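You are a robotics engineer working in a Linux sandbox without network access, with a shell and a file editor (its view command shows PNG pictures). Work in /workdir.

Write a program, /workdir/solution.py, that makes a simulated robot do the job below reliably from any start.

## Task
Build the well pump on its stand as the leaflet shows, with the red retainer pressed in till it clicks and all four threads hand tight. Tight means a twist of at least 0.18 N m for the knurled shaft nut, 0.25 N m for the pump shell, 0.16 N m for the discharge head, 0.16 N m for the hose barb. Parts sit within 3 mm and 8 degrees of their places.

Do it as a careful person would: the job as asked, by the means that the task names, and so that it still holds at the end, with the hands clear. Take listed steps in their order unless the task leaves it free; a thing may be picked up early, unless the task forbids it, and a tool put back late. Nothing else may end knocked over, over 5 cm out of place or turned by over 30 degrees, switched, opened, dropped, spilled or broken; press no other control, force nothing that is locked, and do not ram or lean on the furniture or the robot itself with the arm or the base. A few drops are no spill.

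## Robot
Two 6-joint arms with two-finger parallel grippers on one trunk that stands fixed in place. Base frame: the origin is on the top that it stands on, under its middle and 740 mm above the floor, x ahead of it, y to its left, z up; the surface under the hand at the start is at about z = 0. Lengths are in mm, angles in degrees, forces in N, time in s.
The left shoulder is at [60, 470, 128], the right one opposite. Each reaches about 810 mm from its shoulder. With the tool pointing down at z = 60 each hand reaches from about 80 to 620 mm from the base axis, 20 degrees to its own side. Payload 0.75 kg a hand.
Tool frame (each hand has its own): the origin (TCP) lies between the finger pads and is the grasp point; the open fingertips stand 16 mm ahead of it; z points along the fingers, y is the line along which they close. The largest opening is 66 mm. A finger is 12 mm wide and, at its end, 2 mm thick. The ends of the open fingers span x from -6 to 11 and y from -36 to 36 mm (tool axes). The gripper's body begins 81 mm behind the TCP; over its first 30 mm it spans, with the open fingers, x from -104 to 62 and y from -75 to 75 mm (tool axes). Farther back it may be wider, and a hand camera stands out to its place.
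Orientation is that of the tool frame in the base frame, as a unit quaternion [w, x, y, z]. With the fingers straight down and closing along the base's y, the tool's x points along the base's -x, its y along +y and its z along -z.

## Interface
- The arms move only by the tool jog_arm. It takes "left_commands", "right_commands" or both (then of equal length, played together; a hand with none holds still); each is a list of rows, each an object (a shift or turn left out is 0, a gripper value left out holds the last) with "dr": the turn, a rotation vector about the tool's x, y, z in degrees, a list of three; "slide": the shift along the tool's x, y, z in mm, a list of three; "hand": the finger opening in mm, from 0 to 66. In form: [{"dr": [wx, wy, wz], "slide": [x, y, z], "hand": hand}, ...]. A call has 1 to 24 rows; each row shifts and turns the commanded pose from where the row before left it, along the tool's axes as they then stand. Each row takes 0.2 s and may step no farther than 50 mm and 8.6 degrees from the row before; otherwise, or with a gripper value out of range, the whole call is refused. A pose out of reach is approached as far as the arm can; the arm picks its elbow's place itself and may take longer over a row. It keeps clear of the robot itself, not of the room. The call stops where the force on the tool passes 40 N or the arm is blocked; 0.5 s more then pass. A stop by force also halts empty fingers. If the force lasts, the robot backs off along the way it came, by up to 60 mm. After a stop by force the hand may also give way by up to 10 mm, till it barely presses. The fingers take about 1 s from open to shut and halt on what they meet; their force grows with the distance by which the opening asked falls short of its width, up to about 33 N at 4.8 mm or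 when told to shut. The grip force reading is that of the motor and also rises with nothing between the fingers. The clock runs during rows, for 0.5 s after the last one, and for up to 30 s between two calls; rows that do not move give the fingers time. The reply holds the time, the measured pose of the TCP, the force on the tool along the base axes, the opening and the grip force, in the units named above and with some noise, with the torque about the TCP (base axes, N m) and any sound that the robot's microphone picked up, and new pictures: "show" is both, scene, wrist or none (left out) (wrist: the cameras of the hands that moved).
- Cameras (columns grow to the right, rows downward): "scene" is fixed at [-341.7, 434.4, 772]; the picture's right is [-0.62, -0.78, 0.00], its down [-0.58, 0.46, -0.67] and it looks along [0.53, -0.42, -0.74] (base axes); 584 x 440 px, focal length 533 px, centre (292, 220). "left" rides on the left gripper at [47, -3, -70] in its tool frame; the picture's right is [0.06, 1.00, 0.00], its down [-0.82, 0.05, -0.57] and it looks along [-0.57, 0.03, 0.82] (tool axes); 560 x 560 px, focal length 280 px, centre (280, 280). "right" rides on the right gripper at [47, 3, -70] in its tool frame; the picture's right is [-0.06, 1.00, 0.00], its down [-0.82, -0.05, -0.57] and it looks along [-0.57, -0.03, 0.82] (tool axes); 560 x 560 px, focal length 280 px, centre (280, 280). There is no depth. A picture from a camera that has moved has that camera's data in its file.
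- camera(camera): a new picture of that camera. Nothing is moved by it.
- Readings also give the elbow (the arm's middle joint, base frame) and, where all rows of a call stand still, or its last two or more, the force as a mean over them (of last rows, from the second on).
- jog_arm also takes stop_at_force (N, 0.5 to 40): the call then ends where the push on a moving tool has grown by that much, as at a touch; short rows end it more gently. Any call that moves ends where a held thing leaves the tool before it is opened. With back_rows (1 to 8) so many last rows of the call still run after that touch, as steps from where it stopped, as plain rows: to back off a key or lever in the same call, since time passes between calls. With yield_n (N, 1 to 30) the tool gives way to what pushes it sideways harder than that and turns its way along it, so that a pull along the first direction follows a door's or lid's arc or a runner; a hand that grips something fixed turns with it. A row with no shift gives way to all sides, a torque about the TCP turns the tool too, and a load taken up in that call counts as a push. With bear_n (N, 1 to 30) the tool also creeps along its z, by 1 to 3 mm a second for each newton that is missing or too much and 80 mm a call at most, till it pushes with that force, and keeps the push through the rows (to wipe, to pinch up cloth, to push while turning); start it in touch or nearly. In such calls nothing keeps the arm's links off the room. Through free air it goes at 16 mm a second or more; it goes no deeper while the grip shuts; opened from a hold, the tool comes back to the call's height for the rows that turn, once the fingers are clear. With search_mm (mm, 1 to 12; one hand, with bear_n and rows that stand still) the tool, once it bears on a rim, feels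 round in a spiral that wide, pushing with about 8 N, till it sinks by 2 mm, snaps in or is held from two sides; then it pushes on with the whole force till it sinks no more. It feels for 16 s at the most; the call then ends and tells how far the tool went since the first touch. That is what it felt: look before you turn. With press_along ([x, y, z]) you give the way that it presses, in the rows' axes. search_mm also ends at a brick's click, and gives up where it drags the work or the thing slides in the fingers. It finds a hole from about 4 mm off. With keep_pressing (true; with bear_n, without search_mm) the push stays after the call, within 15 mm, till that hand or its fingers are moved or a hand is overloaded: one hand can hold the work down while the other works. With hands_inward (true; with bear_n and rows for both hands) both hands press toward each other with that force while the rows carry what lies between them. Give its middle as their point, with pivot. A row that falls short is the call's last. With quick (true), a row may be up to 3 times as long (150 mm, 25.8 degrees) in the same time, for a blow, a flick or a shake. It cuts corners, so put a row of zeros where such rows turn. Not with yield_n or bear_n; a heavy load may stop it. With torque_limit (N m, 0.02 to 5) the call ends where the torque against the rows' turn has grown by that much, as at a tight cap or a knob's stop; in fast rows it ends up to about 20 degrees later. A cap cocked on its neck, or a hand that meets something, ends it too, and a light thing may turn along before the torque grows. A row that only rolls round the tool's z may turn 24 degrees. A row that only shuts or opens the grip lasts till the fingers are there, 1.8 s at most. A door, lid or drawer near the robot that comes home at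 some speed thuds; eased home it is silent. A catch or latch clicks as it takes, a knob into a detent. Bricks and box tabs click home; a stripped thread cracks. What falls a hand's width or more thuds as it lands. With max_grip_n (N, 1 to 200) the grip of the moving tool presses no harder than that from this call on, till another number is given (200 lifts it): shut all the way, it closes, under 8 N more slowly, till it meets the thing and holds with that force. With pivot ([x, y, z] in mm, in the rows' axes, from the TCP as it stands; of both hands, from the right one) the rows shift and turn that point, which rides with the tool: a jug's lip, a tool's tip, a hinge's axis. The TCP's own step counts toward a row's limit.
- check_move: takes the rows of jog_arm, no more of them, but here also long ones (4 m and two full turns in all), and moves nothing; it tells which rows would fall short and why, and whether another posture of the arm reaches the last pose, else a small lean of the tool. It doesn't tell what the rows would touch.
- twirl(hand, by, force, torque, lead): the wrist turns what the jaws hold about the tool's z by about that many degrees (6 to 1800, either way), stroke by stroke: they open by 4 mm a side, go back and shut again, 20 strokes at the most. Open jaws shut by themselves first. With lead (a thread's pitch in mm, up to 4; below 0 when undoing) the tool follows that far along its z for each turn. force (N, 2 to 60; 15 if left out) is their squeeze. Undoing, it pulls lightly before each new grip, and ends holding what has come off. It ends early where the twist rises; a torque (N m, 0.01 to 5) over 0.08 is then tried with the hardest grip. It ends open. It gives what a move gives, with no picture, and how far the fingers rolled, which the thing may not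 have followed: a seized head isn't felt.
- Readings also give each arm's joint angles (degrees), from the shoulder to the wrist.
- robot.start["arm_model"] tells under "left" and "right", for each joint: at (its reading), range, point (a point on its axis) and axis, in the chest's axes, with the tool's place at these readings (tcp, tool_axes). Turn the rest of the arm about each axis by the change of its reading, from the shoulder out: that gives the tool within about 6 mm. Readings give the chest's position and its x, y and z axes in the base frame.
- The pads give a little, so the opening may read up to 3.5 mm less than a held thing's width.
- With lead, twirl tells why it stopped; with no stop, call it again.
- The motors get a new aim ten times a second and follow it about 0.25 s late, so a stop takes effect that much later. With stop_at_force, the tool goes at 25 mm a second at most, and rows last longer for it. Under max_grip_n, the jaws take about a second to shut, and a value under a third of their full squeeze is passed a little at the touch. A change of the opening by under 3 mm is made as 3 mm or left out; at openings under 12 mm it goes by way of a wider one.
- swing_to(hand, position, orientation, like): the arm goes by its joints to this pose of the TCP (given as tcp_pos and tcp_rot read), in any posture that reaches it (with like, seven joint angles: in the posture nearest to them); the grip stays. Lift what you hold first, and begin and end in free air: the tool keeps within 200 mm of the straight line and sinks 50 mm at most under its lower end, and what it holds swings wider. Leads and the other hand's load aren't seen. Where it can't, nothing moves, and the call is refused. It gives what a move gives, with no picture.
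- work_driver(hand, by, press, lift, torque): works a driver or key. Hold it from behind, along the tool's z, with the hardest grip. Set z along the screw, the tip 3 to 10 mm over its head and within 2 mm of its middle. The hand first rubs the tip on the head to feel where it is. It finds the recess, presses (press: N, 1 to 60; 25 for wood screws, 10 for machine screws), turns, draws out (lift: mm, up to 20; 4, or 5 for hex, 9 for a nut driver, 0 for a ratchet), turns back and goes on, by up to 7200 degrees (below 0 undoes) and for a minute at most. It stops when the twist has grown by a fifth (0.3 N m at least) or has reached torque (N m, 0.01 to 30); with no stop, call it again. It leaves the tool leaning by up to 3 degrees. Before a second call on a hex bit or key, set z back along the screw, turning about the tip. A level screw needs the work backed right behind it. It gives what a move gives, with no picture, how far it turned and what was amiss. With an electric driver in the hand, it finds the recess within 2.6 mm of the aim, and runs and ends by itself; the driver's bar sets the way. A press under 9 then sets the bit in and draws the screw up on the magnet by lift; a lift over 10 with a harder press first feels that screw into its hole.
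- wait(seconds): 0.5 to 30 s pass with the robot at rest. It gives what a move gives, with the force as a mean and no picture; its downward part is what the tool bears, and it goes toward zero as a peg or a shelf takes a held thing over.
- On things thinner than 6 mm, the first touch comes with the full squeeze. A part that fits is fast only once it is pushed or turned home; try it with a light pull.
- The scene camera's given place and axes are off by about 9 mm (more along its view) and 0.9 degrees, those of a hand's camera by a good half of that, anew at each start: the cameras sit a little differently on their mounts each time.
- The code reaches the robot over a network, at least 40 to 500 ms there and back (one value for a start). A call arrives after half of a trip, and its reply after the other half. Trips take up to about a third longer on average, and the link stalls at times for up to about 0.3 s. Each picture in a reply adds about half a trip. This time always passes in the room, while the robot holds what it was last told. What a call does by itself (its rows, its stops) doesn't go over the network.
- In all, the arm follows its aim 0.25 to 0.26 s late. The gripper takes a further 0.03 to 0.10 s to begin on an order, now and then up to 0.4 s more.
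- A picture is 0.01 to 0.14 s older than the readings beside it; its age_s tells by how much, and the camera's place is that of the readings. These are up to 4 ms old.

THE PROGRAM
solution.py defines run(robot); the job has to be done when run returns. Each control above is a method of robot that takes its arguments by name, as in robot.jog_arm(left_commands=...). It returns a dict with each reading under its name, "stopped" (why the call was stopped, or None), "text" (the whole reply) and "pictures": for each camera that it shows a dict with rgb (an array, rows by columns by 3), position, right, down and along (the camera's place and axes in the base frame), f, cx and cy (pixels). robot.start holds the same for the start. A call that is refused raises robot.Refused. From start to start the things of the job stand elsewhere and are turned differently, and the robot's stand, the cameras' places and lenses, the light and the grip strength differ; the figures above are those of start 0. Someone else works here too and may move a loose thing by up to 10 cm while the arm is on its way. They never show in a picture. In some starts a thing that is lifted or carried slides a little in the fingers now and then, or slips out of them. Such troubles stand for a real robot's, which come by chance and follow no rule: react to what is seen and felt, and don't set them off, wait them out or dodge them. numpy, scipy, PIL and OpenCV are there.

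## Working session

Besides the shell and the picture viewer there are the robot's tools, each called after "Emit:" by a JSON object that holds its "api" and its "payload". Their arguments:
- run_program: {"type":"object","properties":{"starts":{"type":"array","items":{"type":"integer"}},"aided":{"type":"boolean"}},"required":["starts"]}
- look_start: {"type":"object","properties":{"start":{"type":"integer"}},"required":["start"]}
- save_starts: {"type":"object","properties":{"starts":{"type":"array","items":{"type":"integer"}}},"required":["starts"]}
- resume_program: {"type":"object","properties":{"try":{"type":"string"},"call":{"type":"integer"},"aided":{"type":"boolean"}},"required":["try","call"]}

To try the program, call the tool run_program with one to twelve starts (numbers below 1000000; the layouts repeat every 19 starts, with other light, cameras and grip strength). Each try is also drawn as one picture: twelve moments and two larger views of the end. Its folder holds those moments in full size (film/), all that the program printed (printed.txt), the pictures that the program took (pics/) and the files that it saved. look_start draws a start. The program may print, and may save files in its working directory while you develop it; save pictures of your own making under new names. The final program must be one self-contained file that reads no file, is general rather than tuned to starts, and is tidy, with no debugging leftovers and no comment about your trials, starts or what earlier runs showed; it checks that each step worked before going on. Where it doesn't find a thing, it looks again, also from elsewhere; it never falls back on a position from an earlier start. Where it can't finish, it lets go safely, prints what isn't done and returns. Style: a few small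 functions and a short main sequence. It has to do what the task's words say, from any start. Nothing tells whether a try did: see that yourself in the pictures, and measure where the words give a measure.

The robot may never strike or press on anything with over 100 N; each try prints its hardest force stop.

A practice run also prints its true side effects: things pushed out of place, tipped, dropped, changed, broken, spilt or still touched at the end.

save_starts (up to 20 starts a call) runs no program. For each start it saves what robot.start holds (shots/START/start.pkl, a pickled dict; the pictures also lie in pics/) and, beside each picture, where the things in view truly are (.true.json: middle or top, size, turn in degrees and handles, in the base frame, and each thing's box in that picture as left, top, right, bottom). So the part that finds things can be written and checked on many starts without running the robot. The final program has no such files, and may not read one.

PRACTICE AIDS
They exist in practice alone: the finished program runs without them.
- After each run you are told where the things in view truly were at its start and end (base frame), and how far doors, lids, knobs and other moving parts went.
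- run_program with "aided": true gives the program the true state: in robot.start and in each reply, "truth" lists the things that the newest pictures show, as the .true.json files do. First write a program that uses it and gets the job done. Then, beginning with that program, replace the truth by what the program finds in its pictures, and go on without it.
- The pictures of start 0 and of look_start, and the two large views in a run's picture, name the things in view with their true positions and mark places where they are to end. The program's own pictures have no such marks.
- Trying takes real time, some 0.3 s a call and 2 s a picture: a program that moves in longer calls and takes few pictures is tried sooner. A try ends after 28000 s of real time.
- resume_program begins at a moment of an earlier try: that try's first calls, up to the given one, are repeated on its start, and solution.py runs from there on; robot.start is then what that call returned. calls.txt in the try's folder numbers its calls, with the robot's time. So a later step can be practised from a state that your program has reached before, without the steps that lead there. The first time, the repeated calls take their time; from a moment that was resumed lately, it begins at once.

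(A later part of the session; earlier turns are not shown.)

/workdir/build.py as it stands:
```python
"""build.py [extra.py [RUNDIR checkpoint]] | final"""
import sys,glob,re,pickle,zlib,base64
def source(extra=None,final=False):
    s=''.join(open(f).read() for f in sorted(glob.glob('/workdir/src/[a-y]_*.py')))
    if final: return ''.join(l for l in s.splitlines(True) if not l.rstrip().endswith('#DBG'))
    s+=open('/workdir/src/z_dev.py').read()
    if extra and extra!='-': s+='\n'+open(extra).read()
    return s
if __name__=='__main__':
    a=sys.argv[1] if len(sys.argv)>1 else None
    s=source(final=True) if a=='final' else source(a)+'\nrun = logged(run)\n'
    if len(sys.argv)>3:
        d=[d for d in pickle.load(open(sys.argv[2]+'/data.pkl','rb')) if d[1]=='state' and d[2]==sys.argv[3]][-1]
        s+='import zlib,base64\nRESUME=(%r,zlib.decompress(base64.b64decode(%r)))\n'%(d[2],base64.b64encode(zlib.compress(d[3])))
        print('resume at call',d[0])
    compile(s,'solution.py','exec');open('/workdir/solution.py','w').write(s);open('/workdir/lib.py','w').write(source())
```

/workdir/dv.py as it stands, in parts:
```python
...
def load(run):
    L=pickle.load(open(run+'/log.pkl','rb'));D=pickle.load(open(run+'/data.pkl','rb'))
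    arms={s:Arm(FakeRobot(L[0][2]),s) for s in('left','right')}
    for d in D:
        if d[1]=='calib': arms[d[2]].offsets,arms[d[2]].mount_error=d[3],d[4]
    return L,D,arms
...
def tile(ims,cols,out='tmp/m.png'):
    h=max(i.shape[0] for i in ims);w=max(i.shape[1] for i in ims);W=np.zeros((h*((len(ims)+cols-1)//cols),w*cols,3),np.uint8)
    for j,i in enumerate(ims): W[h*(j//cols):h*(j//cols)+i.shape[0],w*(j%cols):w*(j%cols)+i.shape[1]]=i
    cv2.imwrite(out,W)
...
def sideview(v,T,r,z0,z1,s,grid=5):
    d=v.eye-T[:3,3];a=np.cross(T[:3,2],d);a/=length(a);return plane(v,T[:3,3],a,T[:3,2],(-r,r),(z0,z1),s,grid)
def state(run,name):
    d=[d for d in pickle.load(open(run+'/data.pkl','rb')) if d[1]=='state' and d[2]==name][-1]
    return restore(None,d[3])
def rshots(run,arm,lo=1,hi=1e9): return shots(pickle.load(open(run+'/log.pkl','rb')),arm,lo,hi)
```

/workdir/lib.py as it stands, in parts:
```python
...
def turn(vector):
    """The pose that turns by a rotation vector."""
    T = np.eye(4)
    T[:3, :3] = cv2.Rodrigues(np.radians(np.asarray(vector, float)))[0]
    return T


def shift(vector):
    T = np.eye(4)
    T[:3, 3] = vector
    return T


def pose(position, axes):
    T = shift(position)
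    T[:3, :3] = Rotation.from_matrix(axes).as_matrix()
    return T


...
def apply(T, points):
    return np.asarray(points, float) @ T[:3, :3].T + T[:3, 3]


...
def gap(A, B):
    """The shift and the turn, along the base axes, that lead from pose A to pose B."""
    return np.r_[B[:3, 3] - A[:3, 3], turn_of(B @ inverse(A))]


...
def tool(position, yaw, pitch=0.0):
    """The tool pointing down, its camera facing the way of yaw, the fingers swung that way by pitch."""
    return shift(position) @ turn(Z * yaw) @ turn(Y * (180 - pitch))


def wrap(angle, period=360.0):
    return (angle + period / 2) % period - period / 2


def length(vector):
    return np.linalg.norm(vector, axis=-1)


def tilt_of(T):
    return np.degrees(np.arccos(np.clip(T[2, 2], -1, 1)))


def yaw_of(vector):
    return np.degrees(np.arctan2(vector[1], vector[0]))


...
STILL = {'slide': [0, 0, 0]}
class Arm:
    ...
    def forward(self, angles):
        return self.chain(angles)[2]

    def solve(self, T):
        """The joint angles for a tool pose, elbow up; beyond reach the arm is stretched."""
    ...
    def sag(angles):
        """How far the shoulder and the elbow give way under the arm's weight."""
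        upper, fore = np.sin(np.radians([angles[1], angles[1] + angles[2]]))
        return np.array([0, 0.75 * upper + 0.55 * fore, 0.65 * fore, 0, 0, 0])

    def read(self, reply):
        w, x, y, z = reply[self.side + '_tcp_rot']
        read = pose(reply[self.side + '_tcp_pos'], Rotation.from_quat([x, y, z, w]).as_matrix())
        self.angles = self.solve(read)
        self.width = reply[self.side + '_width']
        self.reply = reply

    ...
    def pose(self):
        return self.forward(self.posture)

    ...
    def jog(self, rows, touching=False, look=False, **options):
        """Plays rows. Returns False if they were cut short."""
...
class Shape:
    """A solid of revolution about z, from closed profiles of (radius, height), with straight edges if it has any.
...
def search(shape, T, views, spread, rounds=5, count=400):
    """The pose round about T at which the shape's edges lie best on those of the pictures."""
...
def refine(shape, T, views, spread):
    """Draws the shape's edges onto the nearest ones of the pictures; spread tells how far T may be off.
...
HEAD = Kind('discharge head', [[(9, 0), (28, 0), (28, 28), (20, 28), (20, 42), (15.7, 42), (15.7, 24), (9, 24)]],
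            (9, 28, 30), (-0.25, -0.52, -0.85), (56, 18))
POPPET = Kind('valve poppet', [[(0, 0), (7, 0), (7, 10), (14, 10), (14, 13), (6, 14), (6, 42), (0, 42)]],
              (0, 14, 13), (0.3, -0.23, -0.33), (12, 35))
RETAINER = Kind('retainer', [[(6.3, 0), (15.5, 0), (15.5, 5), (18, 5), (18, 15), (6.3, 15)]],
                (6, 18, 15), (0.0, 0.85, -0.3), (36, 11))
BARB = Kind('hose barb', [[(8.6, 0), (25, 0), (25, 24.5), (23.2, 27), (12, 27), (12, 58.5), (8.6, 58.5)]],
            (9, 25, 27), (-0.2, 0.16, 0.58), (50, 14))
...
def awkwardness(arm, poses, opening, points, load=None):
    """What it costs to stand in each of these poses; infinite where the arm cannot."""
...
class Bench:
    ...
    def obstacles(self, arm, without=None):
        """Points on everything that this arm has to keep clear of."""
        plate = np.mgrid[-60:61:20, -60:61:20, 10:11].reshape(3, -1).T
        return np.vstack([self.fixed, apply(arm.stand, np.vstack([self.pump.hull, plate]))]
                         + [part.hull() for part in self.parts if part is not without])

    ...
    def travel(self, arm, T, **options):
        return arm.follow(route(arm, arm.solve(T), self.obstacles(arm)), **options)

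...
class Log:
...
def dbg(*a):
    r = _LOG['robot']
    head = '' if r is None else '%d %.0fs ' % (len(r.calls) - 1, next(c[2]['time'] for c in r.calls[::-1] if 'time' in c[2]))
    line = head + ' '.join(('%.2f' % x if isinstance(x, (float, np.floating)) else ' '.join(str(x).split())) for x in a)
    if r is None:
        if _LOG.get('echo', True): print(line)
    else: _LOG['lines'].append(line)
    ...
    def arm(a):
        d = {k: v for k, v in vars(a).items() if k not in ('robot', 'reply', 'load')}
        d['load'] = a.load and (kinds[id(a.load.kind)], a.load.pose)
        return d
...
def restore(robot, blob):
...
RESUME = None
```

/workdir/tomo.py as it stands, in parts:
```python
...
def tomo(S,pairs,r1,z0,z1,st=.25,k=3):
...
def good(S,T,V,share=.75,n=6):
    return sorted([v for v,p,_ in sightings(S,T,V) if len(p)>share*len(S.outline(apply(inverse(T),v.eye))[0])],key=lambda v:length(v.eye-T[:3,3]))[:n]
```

View /workdir/tmp/m.png

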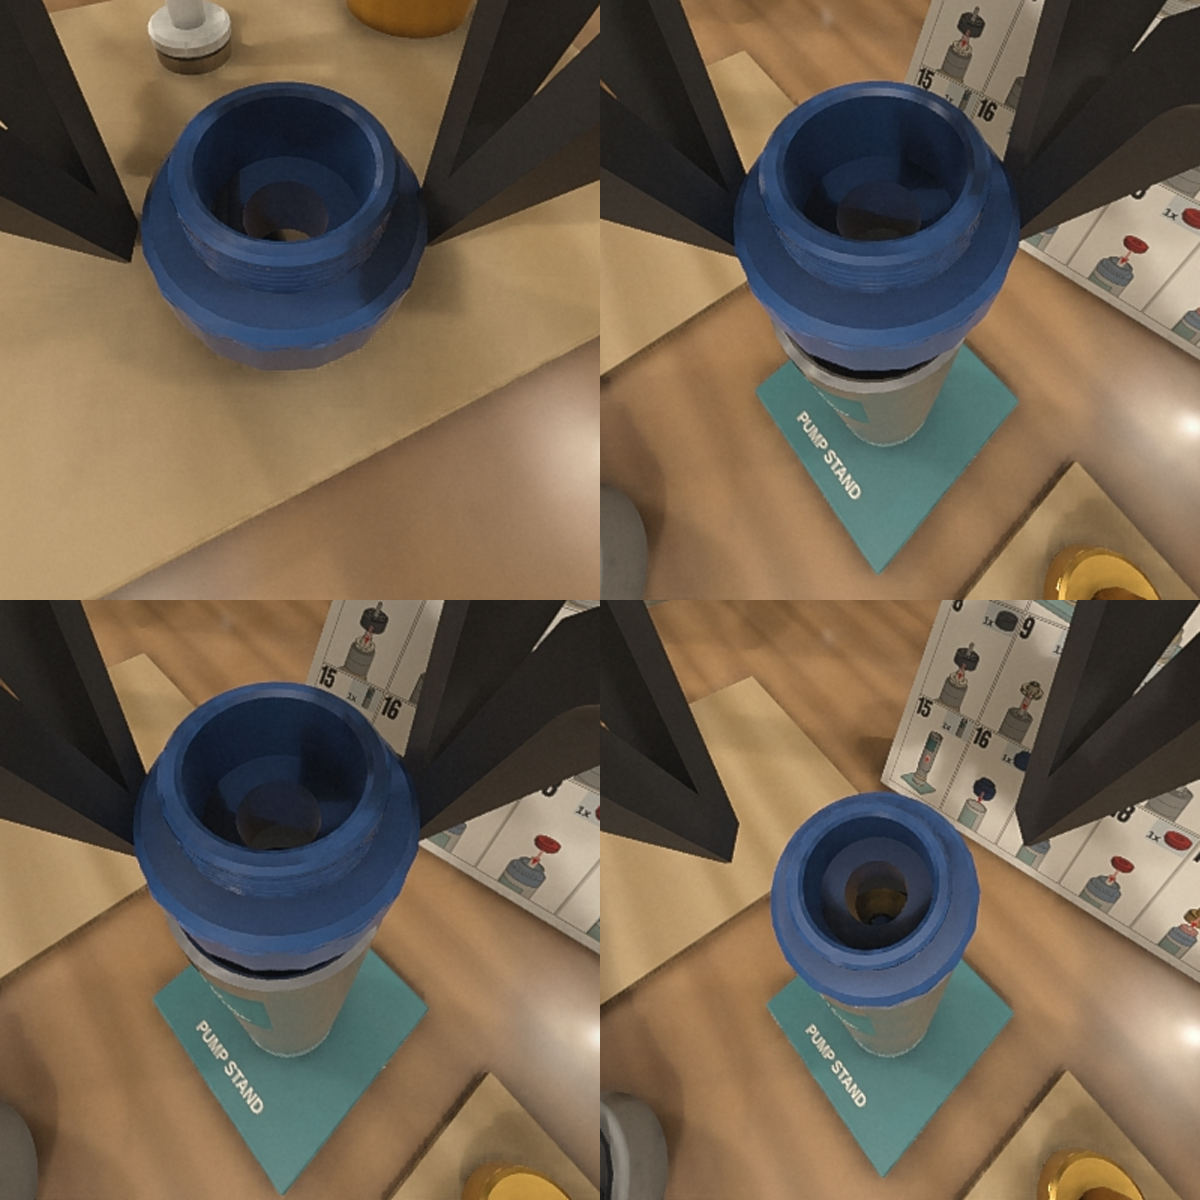

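```bash
cd /workdir && cat > jt3.py <<'E'
from dv import *
def track(run,side,ck):
    L=pickle.load(open(run+'/log.pkl','rb'));D=pickle.load(open(run+'/data.pkl','rb'))
    d=[d for d in D if d[1]=='state' and d[2]==ck][0]; a=getattr(restore(None,d[3]),side); c=a.command.copy(); C=a.forward(c); out=[(d[0],0,None,c,a.angles.copy(),None)]
    for i,(n,k,r) in list(enumerate(L))[d[0]+1:]:
        path=[]
        if n=='jog_arm' and side+'_commands' in k:
            for row in k[side+'_commands']:
                C=C@shift(row.get('slide',[0,0,0]))@turn(row.get('dr',[0,0,0]));c=a.solve(C);path.append(c)
            a.read(r)
            if (r['stopped'] or 'out of reach' in r['text'] or 'bear_n' in k): C=a.forward(a.angles);c=a.angles.copy();path=None
            out.append((i,r['time'],path,c.copy(),a.angles.copy(),r))
    return a,out
if __name__=='__main__':
    a,out=track(*sys.argv[1:4]);lo,hi=map(int,sys.argv[4:6])
    for p,o in zip(out,out[1:]):
        if lo<=o[0]<=hi: print(o[0],len(o[2] or []),'dc',o[3]-p[3],'dq',o[4]-p[4],'e',o[3]-o[4]+a.sag(o[4]))
E
OMP_NUM_THREADS=1 python jt3.py runs/026_start0 right head 5 15;  OMP_NUM_THREADS=1 python jt3.py runs/024_start0 right shell 28 41; OMP_NUM_THREADS=1 python jt3.py runs/019_start0 left imp0 13 23
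```

```text
5 14 dc [ -2.19 -40.53  85.69   0.09 -43.91   2.42] dq [ -2.47 -40.5   85.15   0.66 -44.06   1.37] e [ 0.53 -0.14 -0.02 -0.41  0.31  0.75]
6 6 dc [  1.14   7.57   4.65  -0.82 -11.15   0.29] dq [  1.69   7.39   4.23  -1.38 -11.14   1.1 ] e [-0.02  0.07  0.32  0.14  0.3  -0.06]
7 2 dc [0. 0. 0. 0. 0. 0.] dq [-0.09 -0.03  0.1   0.34 -0.12 -0.32] e [ 0.07  0.1   0.21 -0.2   0.42  0.26]
8 4 dc [-0.05 -7.38 -5.85  0.68 11.56 -1.01] dq [ 0.04 -6.82 -4.79  0.43 11.65 -0.65] e [-0.02 -0.49 -0.77  0.05  0.32 -0.1 ]
9 17 dc [ -0.14  40.59 -80.63  -0.65  40.1   16.92] dq [ -0.1   41.25 -80.91  -0.53  39.82  16.78] e [-0.06 -0.57 -0.42 -0.07  0.6   0.04]
10 2 dc [ 0.37 -0.6   1.58  0.83 -1.12  0.75] dq [-0.02 -0.51  1.19  0.58 -0.92  0.07] e [ 0.33 -0.67 -0.04  0.18  0.4   0.71]
11 2 dc [ 0.    0.    0.    0.7   0.4  -0.92] dq [-0.02 -0.13  0.15  1.06  0.57 -0.11] e [ 0.35 -0.54 -0.19 -0.18  0.22 -0.09]
12 2 dc [-0.    0.   -0.   -0.64 -0.98 -0.01] dq [ 0.09  0.04 -0.05 -0.65 -0.5  -0.01] e [ 0.26 -0.58 -0.14 -0.17 -0.26 -0.09]
14 8 dc [ 0.07 -0.49  4.63 -0.74 -4.02  0.97] dq [ 0.06 -1.05  3.59 -0.47 -4.17  0.34] e [ 0.27 -0.03  0.9  -0.44 -0.1   0.53]
28 6 dc [ -5.33 -13.38  21.94  -0.48 -28.47 -24.69] dq [ -4.56 -13.09  21.83  -0.63 -28.22 -23.69] e [-0.49 -0.01  0.62  0.3  -0.41 -0.69]
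29 6 dc [ 0.69  3.16  7.64  0.52 -9.53  0.  ] dq [ 0.13  2.62  8.06  0.44 -9.73 -0.09] e [ 0.07  0.55  0.17  0.38 -0.21 -0.6 ]
30 2 dc [-0.57 -1.31 -1.41 -0.53  0.52  0.62] dq [-0.09 -0.59 -0.64 -0.49  0.53  0.01] e [-0.41 -0.17 -0.59  0.33 -0.22  0.  ]
31 2 dc [ 0.02  1.08  1.22  0.57 -0.63  0.  ] dq [-0.21  0.2   0.32  0.6  -0.52  0.06] e [-0.18  0.7   0.31  0.31 -0.33 -0.05]
32 2 dc [0. 0. 0. 0. 0. 0.] dq [ 0.03 -0.01  0.09 -0.23 -0.02  0.55] e [-0.21  0.71  0.22  0.54 -0.31 -0.59]
33 4 dc [ 0.03 -2.76 -8.5  -0.2   9.73 -0.62] dq [ 0.01 -1.46 -7.22  0.14  9.36 -0.93] e [-0.19 -0.59 -1.05  0.2   0.06 -0.28]
34 14 dc [ 22.37  42.52 -71.37  -2.06  28.7    4.99] dq [ 22.01  42.72 -72.13  -1.92  29.07   4.52] e [ 0.17 -0.28 -0.35  0.06 -0.31  0.2 ]
35 5 dc [ 0.15 -3.31 11.   -0.23 -7.54  2.  ] dq [ 0.13 -2.5  10.74 -0.13 -7.77  2.02] e [ 0.18 -1.09 -0.06 -0.03 -0.08  0.18]
36 2 dc [ 0.52 -0.61  0.22 -0.94  0.57  2.18] dq [ 0.45 -0.62  0.31 -0.77  0.35  2.04] e [ 0.25 -1.09 -0.15 -0.21  0.14  0.32]
37 2 dc [ 0.    0.   -0.   -0.15 -0.49  0.08] dq [-0.01  0.02 -0.05 -0.39  0.02  0.37] e [ 0.26 -1.11 -0.09  0.03 -0.38  0.03]
38 2 dc [ 0.   -0.    0.    0.57  0.04 -0.9 ] dq [ 0.17 -0.04  0.03  0.01  0.   -0.25] e [ 0.09 -1.07 -0.13  0.59 -0.34 -0.62]
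39 2 dc [ 0.    0.   -0.    0.   -0.02  0.7 ] dq [ 0.07 -0.01  0.03  0.14 -0.    0.08] e [ 0.02 -1.06 -0.15  0.45 -0.36 -0.  ]
40 2 dc [-0.    0.   -0.   -0.67 -0.02  0.06] dq [-0.1  -0.14  0.27 -0.01 -0.56 -0.14] e [ 0.12 -0.92 -0.42 -0.21  0.18  0.2 ]
13 16 dc [ -66.44   10.79   33.11   43.17  -27.95 -122.39] dq [ -65.73   10.84   32.01   42.53  -27.92 -122.48] e [-0.43  0.39  0.43  0.48  0.13 -0.21]
14 6 dc [-0.09  7.1   2.57  2.46 -7.11 -6.75] dq [-0.05  7.12  2.62  2.34 -7.26 -6.42] e [-0.46  0.39  0.29  0.6   0.28 -0.53]
15 2 dc [0. 0. 0. 0. 0. 0.] dq [-0.12  0.02  0.1   0.2   0.01 -0.42] e [-0.34  0.37  0.19  0.4   0.27 -0.11]
16 4 dc [-0.06 -8.1  -3.32 -2.29  7.56  7.18] dq [ 0.05 -7.15 -2.92 -1.98  7.74  7.  ] e [-0.45 -0.59 -0.13  0.09  0.08  0.07]
17 19 dc [ 49.64   3.46 -35.1  -20.4  -40.45 110.51] dq [ 48.93   2.7  -34.49 -19.89 -40.32 110.07] e [ 0.26  0.34 -0.58 -0.42 -0.04  0.51]
18 2 dc [-0.    0.43  1.81 -0.   -0.7  -1.12] dq [ 0.05  0.61  0.91 -0.47 -0.82 -0.51] e [ 0.21  0.16  0.31  0.04  0.08 -0.11]
19 6 dc [-0.53  1.13  3.72  3.62 -4.64 -3.44] dq [ 0.02  0.96  3.73  3.54 -4.61 -3.41] e [-0.34  0.33  0.29  0.12  0.05 -0.13]
20 2 dc [ 0.   -0.    0.   -0.81 -0.16  0.85] dq [-0.11  0.13 -0.06 -0.84  0.34  0.29] e [-0.23  0.21  0.34  0.15 -0.46  0.42]
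21 2 dc [ 0.   -0.    0.    1.1   0.16 -1.09] dq [-0.07 -0.02  0.04  1.46 -0.08 -0.94] e [-0.17  0.23  0.3  -0.21 -0.22  0.28]
22 2 dc [-0.    0.    0.   -0.65 -0.01  0.7 ] dq [-0.08  0.06 -0.11 -0.49  0.54  0.25] e [-0.09  0.17  0.42 -0.37 -0.76  0.73]
23 2 dc [ 0.   -0.    0.    0.73  0.22 -0.99] dq [ 0.03 -0.01  0.1   0.57 -0.24 -0.41] e [-0.11  0.17  0.32 -0.2  -0.31  0.15]
```

```bash
cd /workdir && cat > e5.py <<'E'
def run(robot):
    bench = restore(robot, RESUME[1]); arm = bench.right
    for part in list(bench.parts):
        if part.kind not in (HEAD, POPPET, RETAINER, BARB): continue
        c = apply(part.pose, Z * part.kind.shape.height / 2); opts = []
        for pitch in (25, 35, 45, 55):
            for yaw in range(0, 360, 15):
                for back in (15, 30, 50):
                    T = tool(c + Z * 12, yaw, pitch) @ shift([0, 0, -back - part.kind.shape.radius])
                    cost = awkwardness(arm, [T], 66, bench.obstacles(arm))
                    if cost < 6: opts.append((cost + back / 10 - pitch / 6, yaw, T))
        opts.sort(key=lambda o: o[0]); done = []
        for cost, yaw, T in opts:
            if all(abs(wrap(yaw - y)) > 50 for y in done) and len(done) < 2:
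                bench.travel(arm, T, rest=2, look=True); done.append(yaw); dbg(part.kind.name, yaw, tilt_of(T))
    S = arm.stand[:3, 3]; yaw = yaw_of(S - arm.shoulder)
    bench.travel(arm, tool(S + Z * 250, yaw, 5), rest=2); dbg('dither')
    for k in range(14): arm.jog([STILL] * 3, True); dbg(arm.angles - arm.command - arm.sag(arm.angles), arm.pose[:3, 3])
    for k in range(4): arm.read(robot.wait(seconds=1)); dbg('wait', arm.angles - arm.command - arm.sag(arm.angles), arm.pose[:3, 3])
    for k in range(8):
        arm.jog([{'slide': [0, 0, -5]}] * 3 + [STILL], True); up = arm.pose[:3, 3]
        arm.jog([{'slide': [0, 0, 5]}] * 3 + [STILL], True); dbg('updown', arm.angles - arm.command - arm.sag(arm.angles), up, arm.pose[:3, 3])
E
python build.py e5.py runs/018_start0 screen
```

```text
resume at call 22
```

Emit:
{"api": "resume_program", "payload": {"try": "018_start0", "call": 22}}

```text
start 0: the program ran to its end; ended at 99 s after 8 calls; force stops 0; side effects: none; picture: runs/027_start0/film.png
truly, at the start (base frame, mm): pump stand middle [195.0, -36.0, 93.0], turned -82.0 degrees; impeller middle [95.0, 284.0, 18.0], turned 66.0 degrees; diffuser middle [243.0, 352.0, 17.0], turned 162.0 degrees; impeller middle [97.0, 215.0, 18.0], turned -90.0 degrees; diffuser middle [247.0, 215.0, 19.0], turned -90.0 degrees; impeller middle [114.0, 119.0, 18.0], turned 12.0 degrees; diffuser middle [247.0, 133.0, 19.0], turned -90.0 degrees; impeller middle [29.0, 321.0, 18.0], turned -173.0 degrees; diffuser middle [173.0, 297.0, 19.0], turned -90.0 degrees; impeller middle [23.0, 215.0, 18.0], turned -90.0 degrees; diffuser middle [173.0, 215.0, 19.0], turned -90.0 degrees; inlet screen middle [61.0, -181.0, 21.0], turned -61.0 degrees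; bearing sleeve middle [173.0, 160.0, 14.0], turned 19.0 degrees; valve poppet middle [129.0, -181.0, 29.0], turned -89.0 degrees; knurled shaft nut middle [-12.0, 127.0, 14.0], turned 169.0 degrees; pump shell middle [220.0, -269.0, 86.0], turned -89.0 degrees
truly, at the end (base frame, mm): pump stand middle [195.0, -36.0, 93.0], turned -82.0 degrees; impeller middle [95.0, 284.0, 18.0], turned 66.0 degrees; diffuser middle [243.0, 352.0, 17.0], turned 162.0 degrees; impeller middle [97.0, 215.0, 18.0], turned -90.0 degrees; diffuser middle [247.0, 215.0, 19.0], turned -90.0 degrees; impeller middle [114.0, 119.0, 18.0], turned 12.0 degrees; diffuser middle [247.0, 133.0, 19.0], turned -90.0 degrees; impeller middle [29.0, 321.0, 18.0], turned -173.0 degrees; diffuser middle [173.0, 297.0, 19.0], turned -90.0 degrees; impeller middle [23.0, 215.0, 18.0], turned -90.0 degrees; diffuser middle [173.0, 215.0, 19.0], turned -90.0 degrees; inlet screen middle [61.0, -181.0, 21.0], turned -61.0 degrees; bearing sleeve middle [173.0, 160.0, 14.0], turned 19.0 degrees; valve poppet middle [129.0, -181.0, 29.0], turned -89.0 degrees; knurled shaft nut middle [-12.0, 127.0, 14.0], turned 169.0 degrees; pump shell middle [220.0, -269.0, 86.0], turned -89.0 degrees
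    ~~~~~^^^^^^^^^^^^^^^^^^^^^^^^^^^^^^^^^^^^^^^^
  File "solution.py", line 744, in route
    raise Trouble('no free way for the %s arm' % arm.side)
<run_path>.Trouble: no free way for the right arm
```

```bash
cd /workdir && cut -c1-210 runs/027_start0/dbg.txt
```

```text
0 62s route 4
1 67s discharge head 0 125.00
1 67s route 4
2 71s discharge head 300 125.00
2 71s route 14
3 74s CUT right ["right hand out of reach, approached as far as the arm can: row 11 (row 11: the arm would meet the robot's body; short by 3.0 mm and 3.0 degrees)"]
3 74s retainer 15 125.00
3 74s route 30
5 85s retainer 225 135.00
5 85s route 335
8 99s hose barb 0 125.00
8 99s Traceback (most recent call last): File "solution.py", line 1014, in run try: main(robot) ~~~~^^^^^^^ File "solution.py", line 1056, in run bench.travel(arm, T, rest=2, look=True); done.append(yaw); dbg(p
```

```bash
cd /workdir && cat > t5.py <<'E'
from dv import *
b=state('runs/018_start0','screen'); arm=b.right
V=rshots('runs/027_start0',arm); print(V.keys())
P={p.kind.name:p for p in b.parts}
ims=[]
for i,n in ((1,'discharge head'),(2,'discharge head'),(3,'retainer'),(5,'retainer'),(8,'hose barb'),(2,'valve poppet')):
    p=P[n]; ims.append(sideview(V[i](),p.pose,34,-12,56 if n!='hose barb' else 66,7.5))
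tile(ims,3)
E
OMP_NUM_THREADS=1 python t5.py; python - <<'E'
s=open('/workdir/e5.py').read()
a=s.index("    for part in list"); b=s.index("    S = arm.stand")
open('/workdir/e5.py','w').write(s[:a]+s[b:])
E
python build.py e5.py runs/018_start0 screen
```

```text
dict_keys([1, 2, 3, 5, 8])
resume at call 22
```

View /workdir/tmp/m.png

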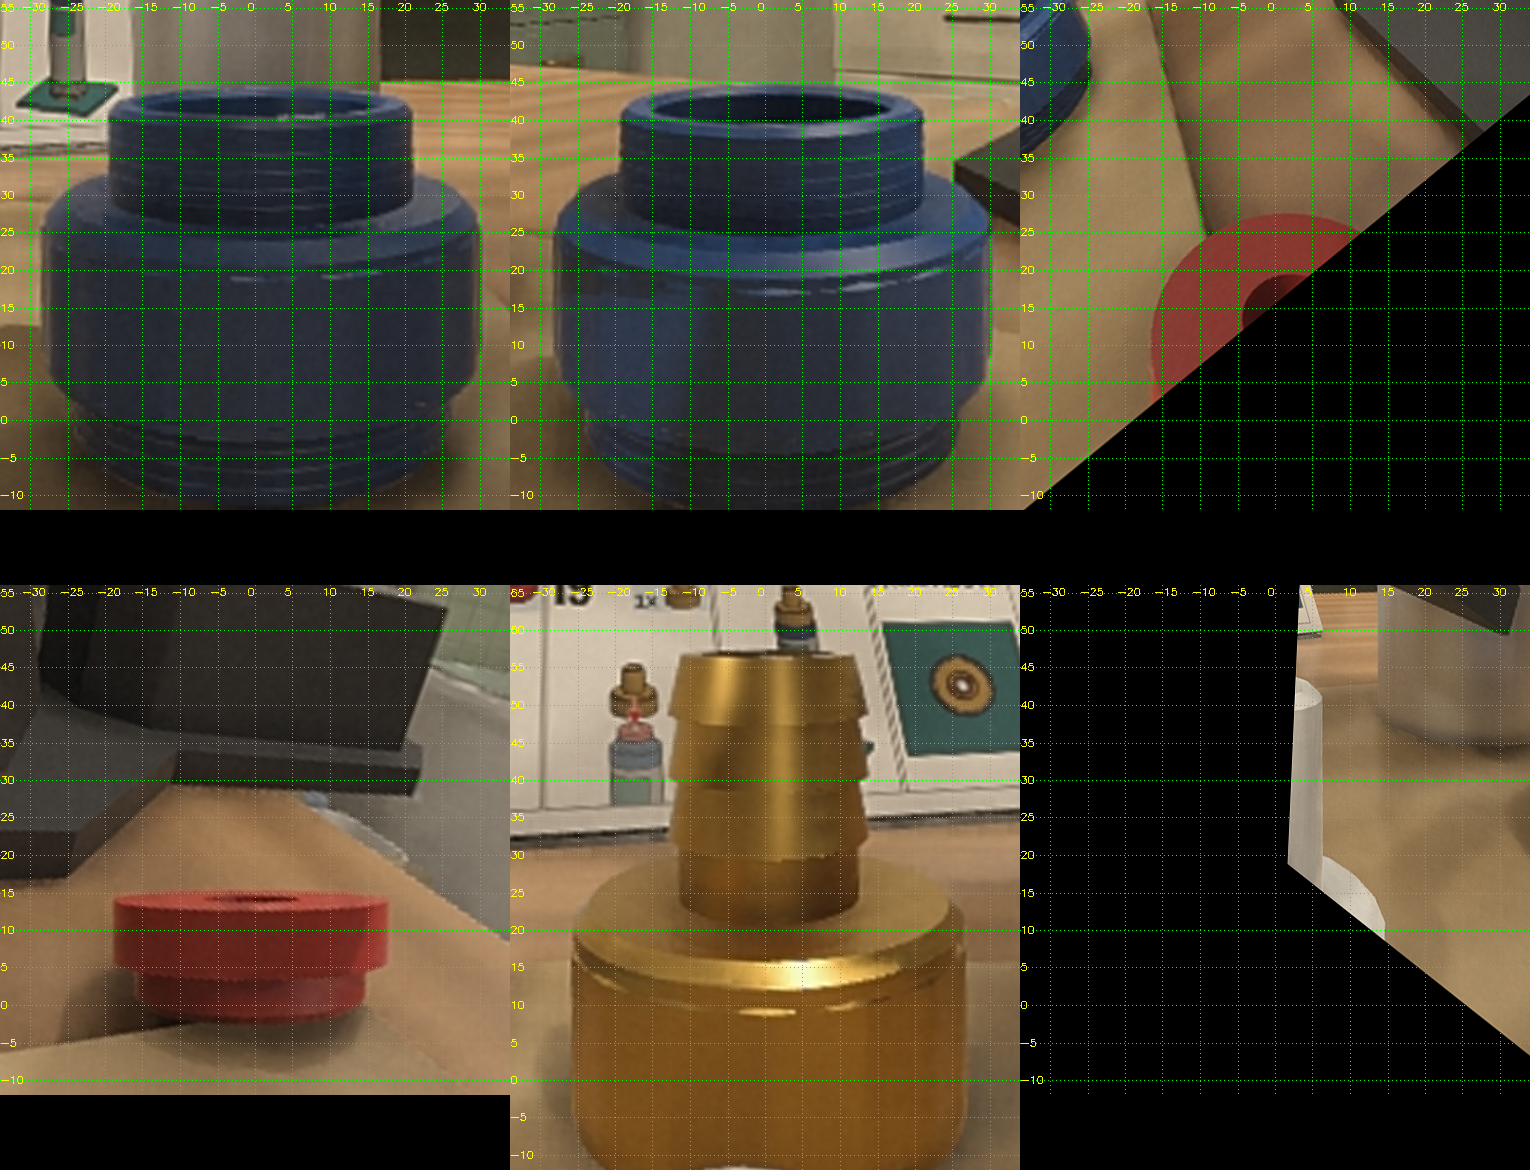

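Emit:
{"api": "resume_program", "payload": {"try": "018_start0", "call": 22}}

```text
start 0: the program ran to its end; ended at 109 s after 35 calls; force stops 0; side effects: none; picture: runs/028_start0/film.png
truly, at the start (base frame, mm): pump stand middle [195.0, -36.0, 93.0], turned -82.0 degrees; impeller middle [95.0, 284.0, 18.0], turned 66.0 degrees; diffuser middle [243.0, 352.0, 17.0], turned 162.0 degrees; impeller middle [97.0, 215.0, 18.0], turned -90.0 degrees; diffuser middle [247.0, 215.0, 19.0], turned -90.0 degrees; impeller middle [114.0, 119.0, 18.0], turned 12.0 degrees; diffuser middle [247.0, 133.0, 19.0], turned -90.0 degrees; impeller middle [29.0, 321.0, 18.0], turned -173.0 degrees; diffuser middle [173.0, 297.0, 19.0], turned -90.0 degrees; impeller middle [23.0, 215.0, 18.0], turned -90.0 degrees; diffuser middle [173.0, 215.0, 19.0], turned -90.0 degrees; inlet screen middle [61.0, -181.0, 21.0], turned -61.0 degrees; bearing sleeve middle [173.0, 160.0, 14.0], turned 19.0 degrees; valve poppet middle [129.0, -181.0, 29.0], turned -89.0 degrees; knurled shaft nut middle [-12.0, 127.0, 14.0], turned 169.0 degrees; pump shell middle [220.0, -269.0, 86.0], turned -89.0 degrees
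truly, at the end (base frame, mm): pump stand middle [195.0, -36.0, 93.0], turned -82.0 degrees; impeller middle [95.0, 284.0, 18.0], turned 66.0 degrees; diffuser middle [243.0, 352.0, 17.0], turned 162.0 degrees; impeller middle [97.0, 215.0, 18.0], turned -90.0 degrees; diffuser middle [247.0, 215.0, 19.0], turned -90.0 degrees; impeller middle [114.0, 119.0, 18.0], turned 12.0 degrees; diffuser middle [247.0, 133.0, 19.0], turned -90.0 degrees; impeller middle [29.0, 321.0, 18.0], turned -173.0 degrees; diffuser middle [173.0, 297.0, 19.0], turned -90.0 degrees; impeller middle [23.0, 215.0, 18.0], turned -90.0 degrees; diffuser middle [173.0, 215.0, 19.0], turned -90.0 degrees; inlet screen middle [61.0, -181.0, 21.0], turned -61.0 degrees; bearing sleeve middle [173.0, 160.0, 14.0], turned 19.0 degrees; valve poppet middle [129.0, -181.0, 29.0], turned -89.0 degrees; knurled shaft nut middle [-12.0, 127.0, 14.0], turned 169.0 degrees; pump shell middle [220.0, -269.0, 86.0], turned -89.0 degrees
```

```bash
cd /workdir && cut -c1-210 runs/028_start0/dbg.txt
```

```text
0 62s route 0
1 65s dither
2 66s [-0.29 -0.39 0.38 0.16 0.22 0.3 ] [193.71 -39.77 247.14]
3 67s [-0.32 -0.4 0.37 0.26 0.17 0.27] [193.71 -39.57 247.23]
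4 68s [-0.32 -0.37 0.29 0.26 0.22 0.27] [193.71 -39.47 247.43]
5 69s [-0.28 -0.34 0.23 0.25 0.26 0.31] [193.52 -39.26 247.53]
6 70s [-0.28 -0.31 0.16 0.26 0.29 0.22] [193.52 -39.16 247.63]
7 72s [-0.26 -0.35 0.22 0.18 0.19 0.32] [193.62 -39.06 247.72]
8 73s [-0.25 -0.33 0.19 0.18 0.2 0.33] [193.62 -38.96 247.72]
9 74s [-0.25 -0.31 0.13 0.18 0.23 0.33] [193.62 -38.86 247.82]
10 75s [-0.25 -0.28 0.08 0.18 0.26 0.34] [193.62 -38.76 247.92]
11 76s [-0.23 -0.28 0.04 0.18 0.3 0.35] [193.52 -38.76 248.12]
12 77s [-0.23 -0.26 -0.02 0.18 0.33 0.35] [193.53 -38.66 248.22]
13 78s [-0.23 -0.26 -0.02 0.18 0.33 0.35] [193.53 -38.66 248.22]
14 80s [-0.24 -0.36 0.15 0.21 0.11 0.35] [193.53 -38.56 248.21]
15 81s [-0.19 -0.28 0.01 0.11 0.23 0.38] [193.53 -38.46 248.31]
16 82s wait [-0.2 -0.26 -0.03 0.11 0.25 0.37] [193.63 -38.36 248.31]
17 84s wait [-0.2 -0.26 -0.03 0.11 0.25 0.37] [193.63 -38.36 248.31]
18 85s wait [-0.2 -0.24 -0.06 0.11 0.26 0.38] [193.63 -38.26 248.31]
19 87s wait [-0.2 -0.24 -0.06 0.12 0.25 0.21] [193.63 -38.26 248.31]
21 90s updown [-0.23 0.14 -1.15 0.18 0.64 0.19] [193.14 -40.25 262.14] [194.36 -36.04 251.18]
23 92s updown [-0.22 0.17 -1.05 0.18 0.51 0.2 ] [193.24 -40.26 261.65] [194.36 -35.75 250.38]
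25 95s updown [-0.22 0.3 -1.39 0.18 0.72 0.2 ] [193.35 -39.45 262.74] [194.47 -35.34 251.17]
27 98s updown [-0.21 0.36 -1.14 0.15 0.57 0.21] [193.46 -38.85 262.04] [194.46 -35.35 249.39]
29 100s updown [-0.18 0.43 -0.89 0.12 0.41 0.24] [193.54 -39.18 259.25] [194.36 -35.27 247.5 ]
31 103s updown [-0.19 0.38 -0.98 0.15 0.39 0.22] [193.35 -39.07 260.25] [194.47 -35.06 248.38]
33 106s updown [-0.2 0.47 -1.31 0.15 0.62 0.22] [193.15 -39.36 260.66] [194.57 -34.86 249.38]
35 109s updown [-0.17 0.4 -1.09 0.09 0.39 0.08] [193.35 -38.96 260.85] [194.57 -34.76 248.88]
```

```bash
cd /workdir
cat > t5.py <<'E'
from tomo import *
b=state('runs/018_start0','screen'); arm=b.right
V=[v() for v in rshots('runs/027_start0',arm).values()]+[v() for v in rshots('runs/018_start0',arm).values()]
V26=rshots('runs/026_start0',arm); VH=V+[V26[5](),V26[6]()]
P={p.kind.name:p for p in b.parts}
S={'discharge head':Shape([[(9,0),(25,0),(25,8),(29,8),(29,26.5),(26.5,29),(20,29),(20,41),(19,42),(16,42),(16,24),(9,24)]]),
 'retainer':Shape([[(6.3,0),(15.5,0),(15.5,6),(18.2,6),(18.2,14),(6.3,14)]]),
 'hose barb':Shape([[(8.6,0),(26,0),(26,24),(23.5,26.5),(12,26.5),(12,58),(8.6,58)]]),'valve poppet':POPPET.shape}
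ims=[]
for n,sh in S.items():
    T=P[n].pose; vs=good(sh,T,VH if 'head' in n else V,.7,5); lean=2*(n=='retainer')
    T2,s=refine(sh,search(sh,T,vs,[2,2,2,lean,lean,0]),vs,[2,2,2,lean,lean,0]); print(n,T2[:3,3],gap(T,T2),s,[int(length(v.eye-T[:3,3])) for v in vs])
    im,pk=tomo(sh,[(T2,v) for v in vs],32,-4,62); ims.append(im); print([tuple(map(float,p)) for p in pk])
tile(ims,4)
E
OMP_NUM_THREADS=1 python t5.py
```

```text
discharge head [ 127.32 -271.64    7.85] [ 0.2   0.14  0.38  0.   -0.    0.  ] 0.3201122901549808 [108, 136, 137, 151, 221]
[(20.0, 41.0, 0.77), (15.8, 41.0, 0.77), (28.0, 28.2, 0.6), (9.0, 21.5, 0.52), (26.0, 30.2, 0.49), (2.2, 44.2, 0.43), (6.8, 43.8, 0.39), (4.2, 44.2, 0.38), (28.5, 10.5, 0.37), (28.2, 30.8, 0.36), (2.8, 38.5, 0.34), (18.8, 37.5, 0.33)]
retainer [   8.57 -321.11    7.28] [-0.12 -0.84 -0.24  0.38 -0.41  0.  ] 0.6254818170858872 [122, 336, 343]
[(5.8, 15.0, 0.92), (17.0, 13.8, 0.87), (5.8, 13.0, 0.84), (2.0, 29.0, 0.76), (5.8, 28.8, 0.73), (8.2, 28.8, 0.71), (14.8, 1.2, 0.56), (2.0, -2.8, 0.56), (2.0, 35.5, 0.56), (2.0, 33.2, 0.55), (11.0, -3.8, 0.52), (8.5, -3.8, 0.49)]
hose barb [ 217.29 -182.14    6.89] [ 0.9   0.03 -1.49  0.   -0.   -0.  ] 0.48149223035028765 [137, 273, 295, 313, 327]
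[(8.8, 58.0, 0.85), (11.2, 58.2, 0.75), (25.5, 23.8, 0.64), (23.5, 26.0, 0.63), (25.5, 22.2, 0.55), (25.5, -0.2, 0.51), (26.5, 1.2, 0.51), (25.2, 21.0, 0.5), (2.2, 58.5, 0.49), (26.0, 2.8, 0.49), (26.5, 7.5, 0.47), (26.5, 6.2, 0.46)]
valve poppet [ 126.84 -182.      6.16] [-0.11  0.31 -0.59 -0.    0.   -0.  ] 0.6087999024282998 [164, 261, 290, 293, 324]
[(14.2, 13.2, 0.83), (13.8, 9.2, 0.69), (13.5, 1.5, 0.61), (5.2, 41.5, 0.55), (16.0, 3.0, 0.47), (13.8, 4.5, 0.46), (2.0, 41.2, 0.46), (3.8, 3.8, 0.44), (14.2, 20.8, 0.41), (14.0, 17.2, 0.41), (6.5, 6.8, 0.38), (5.5, 44.0, 0.36)]
```

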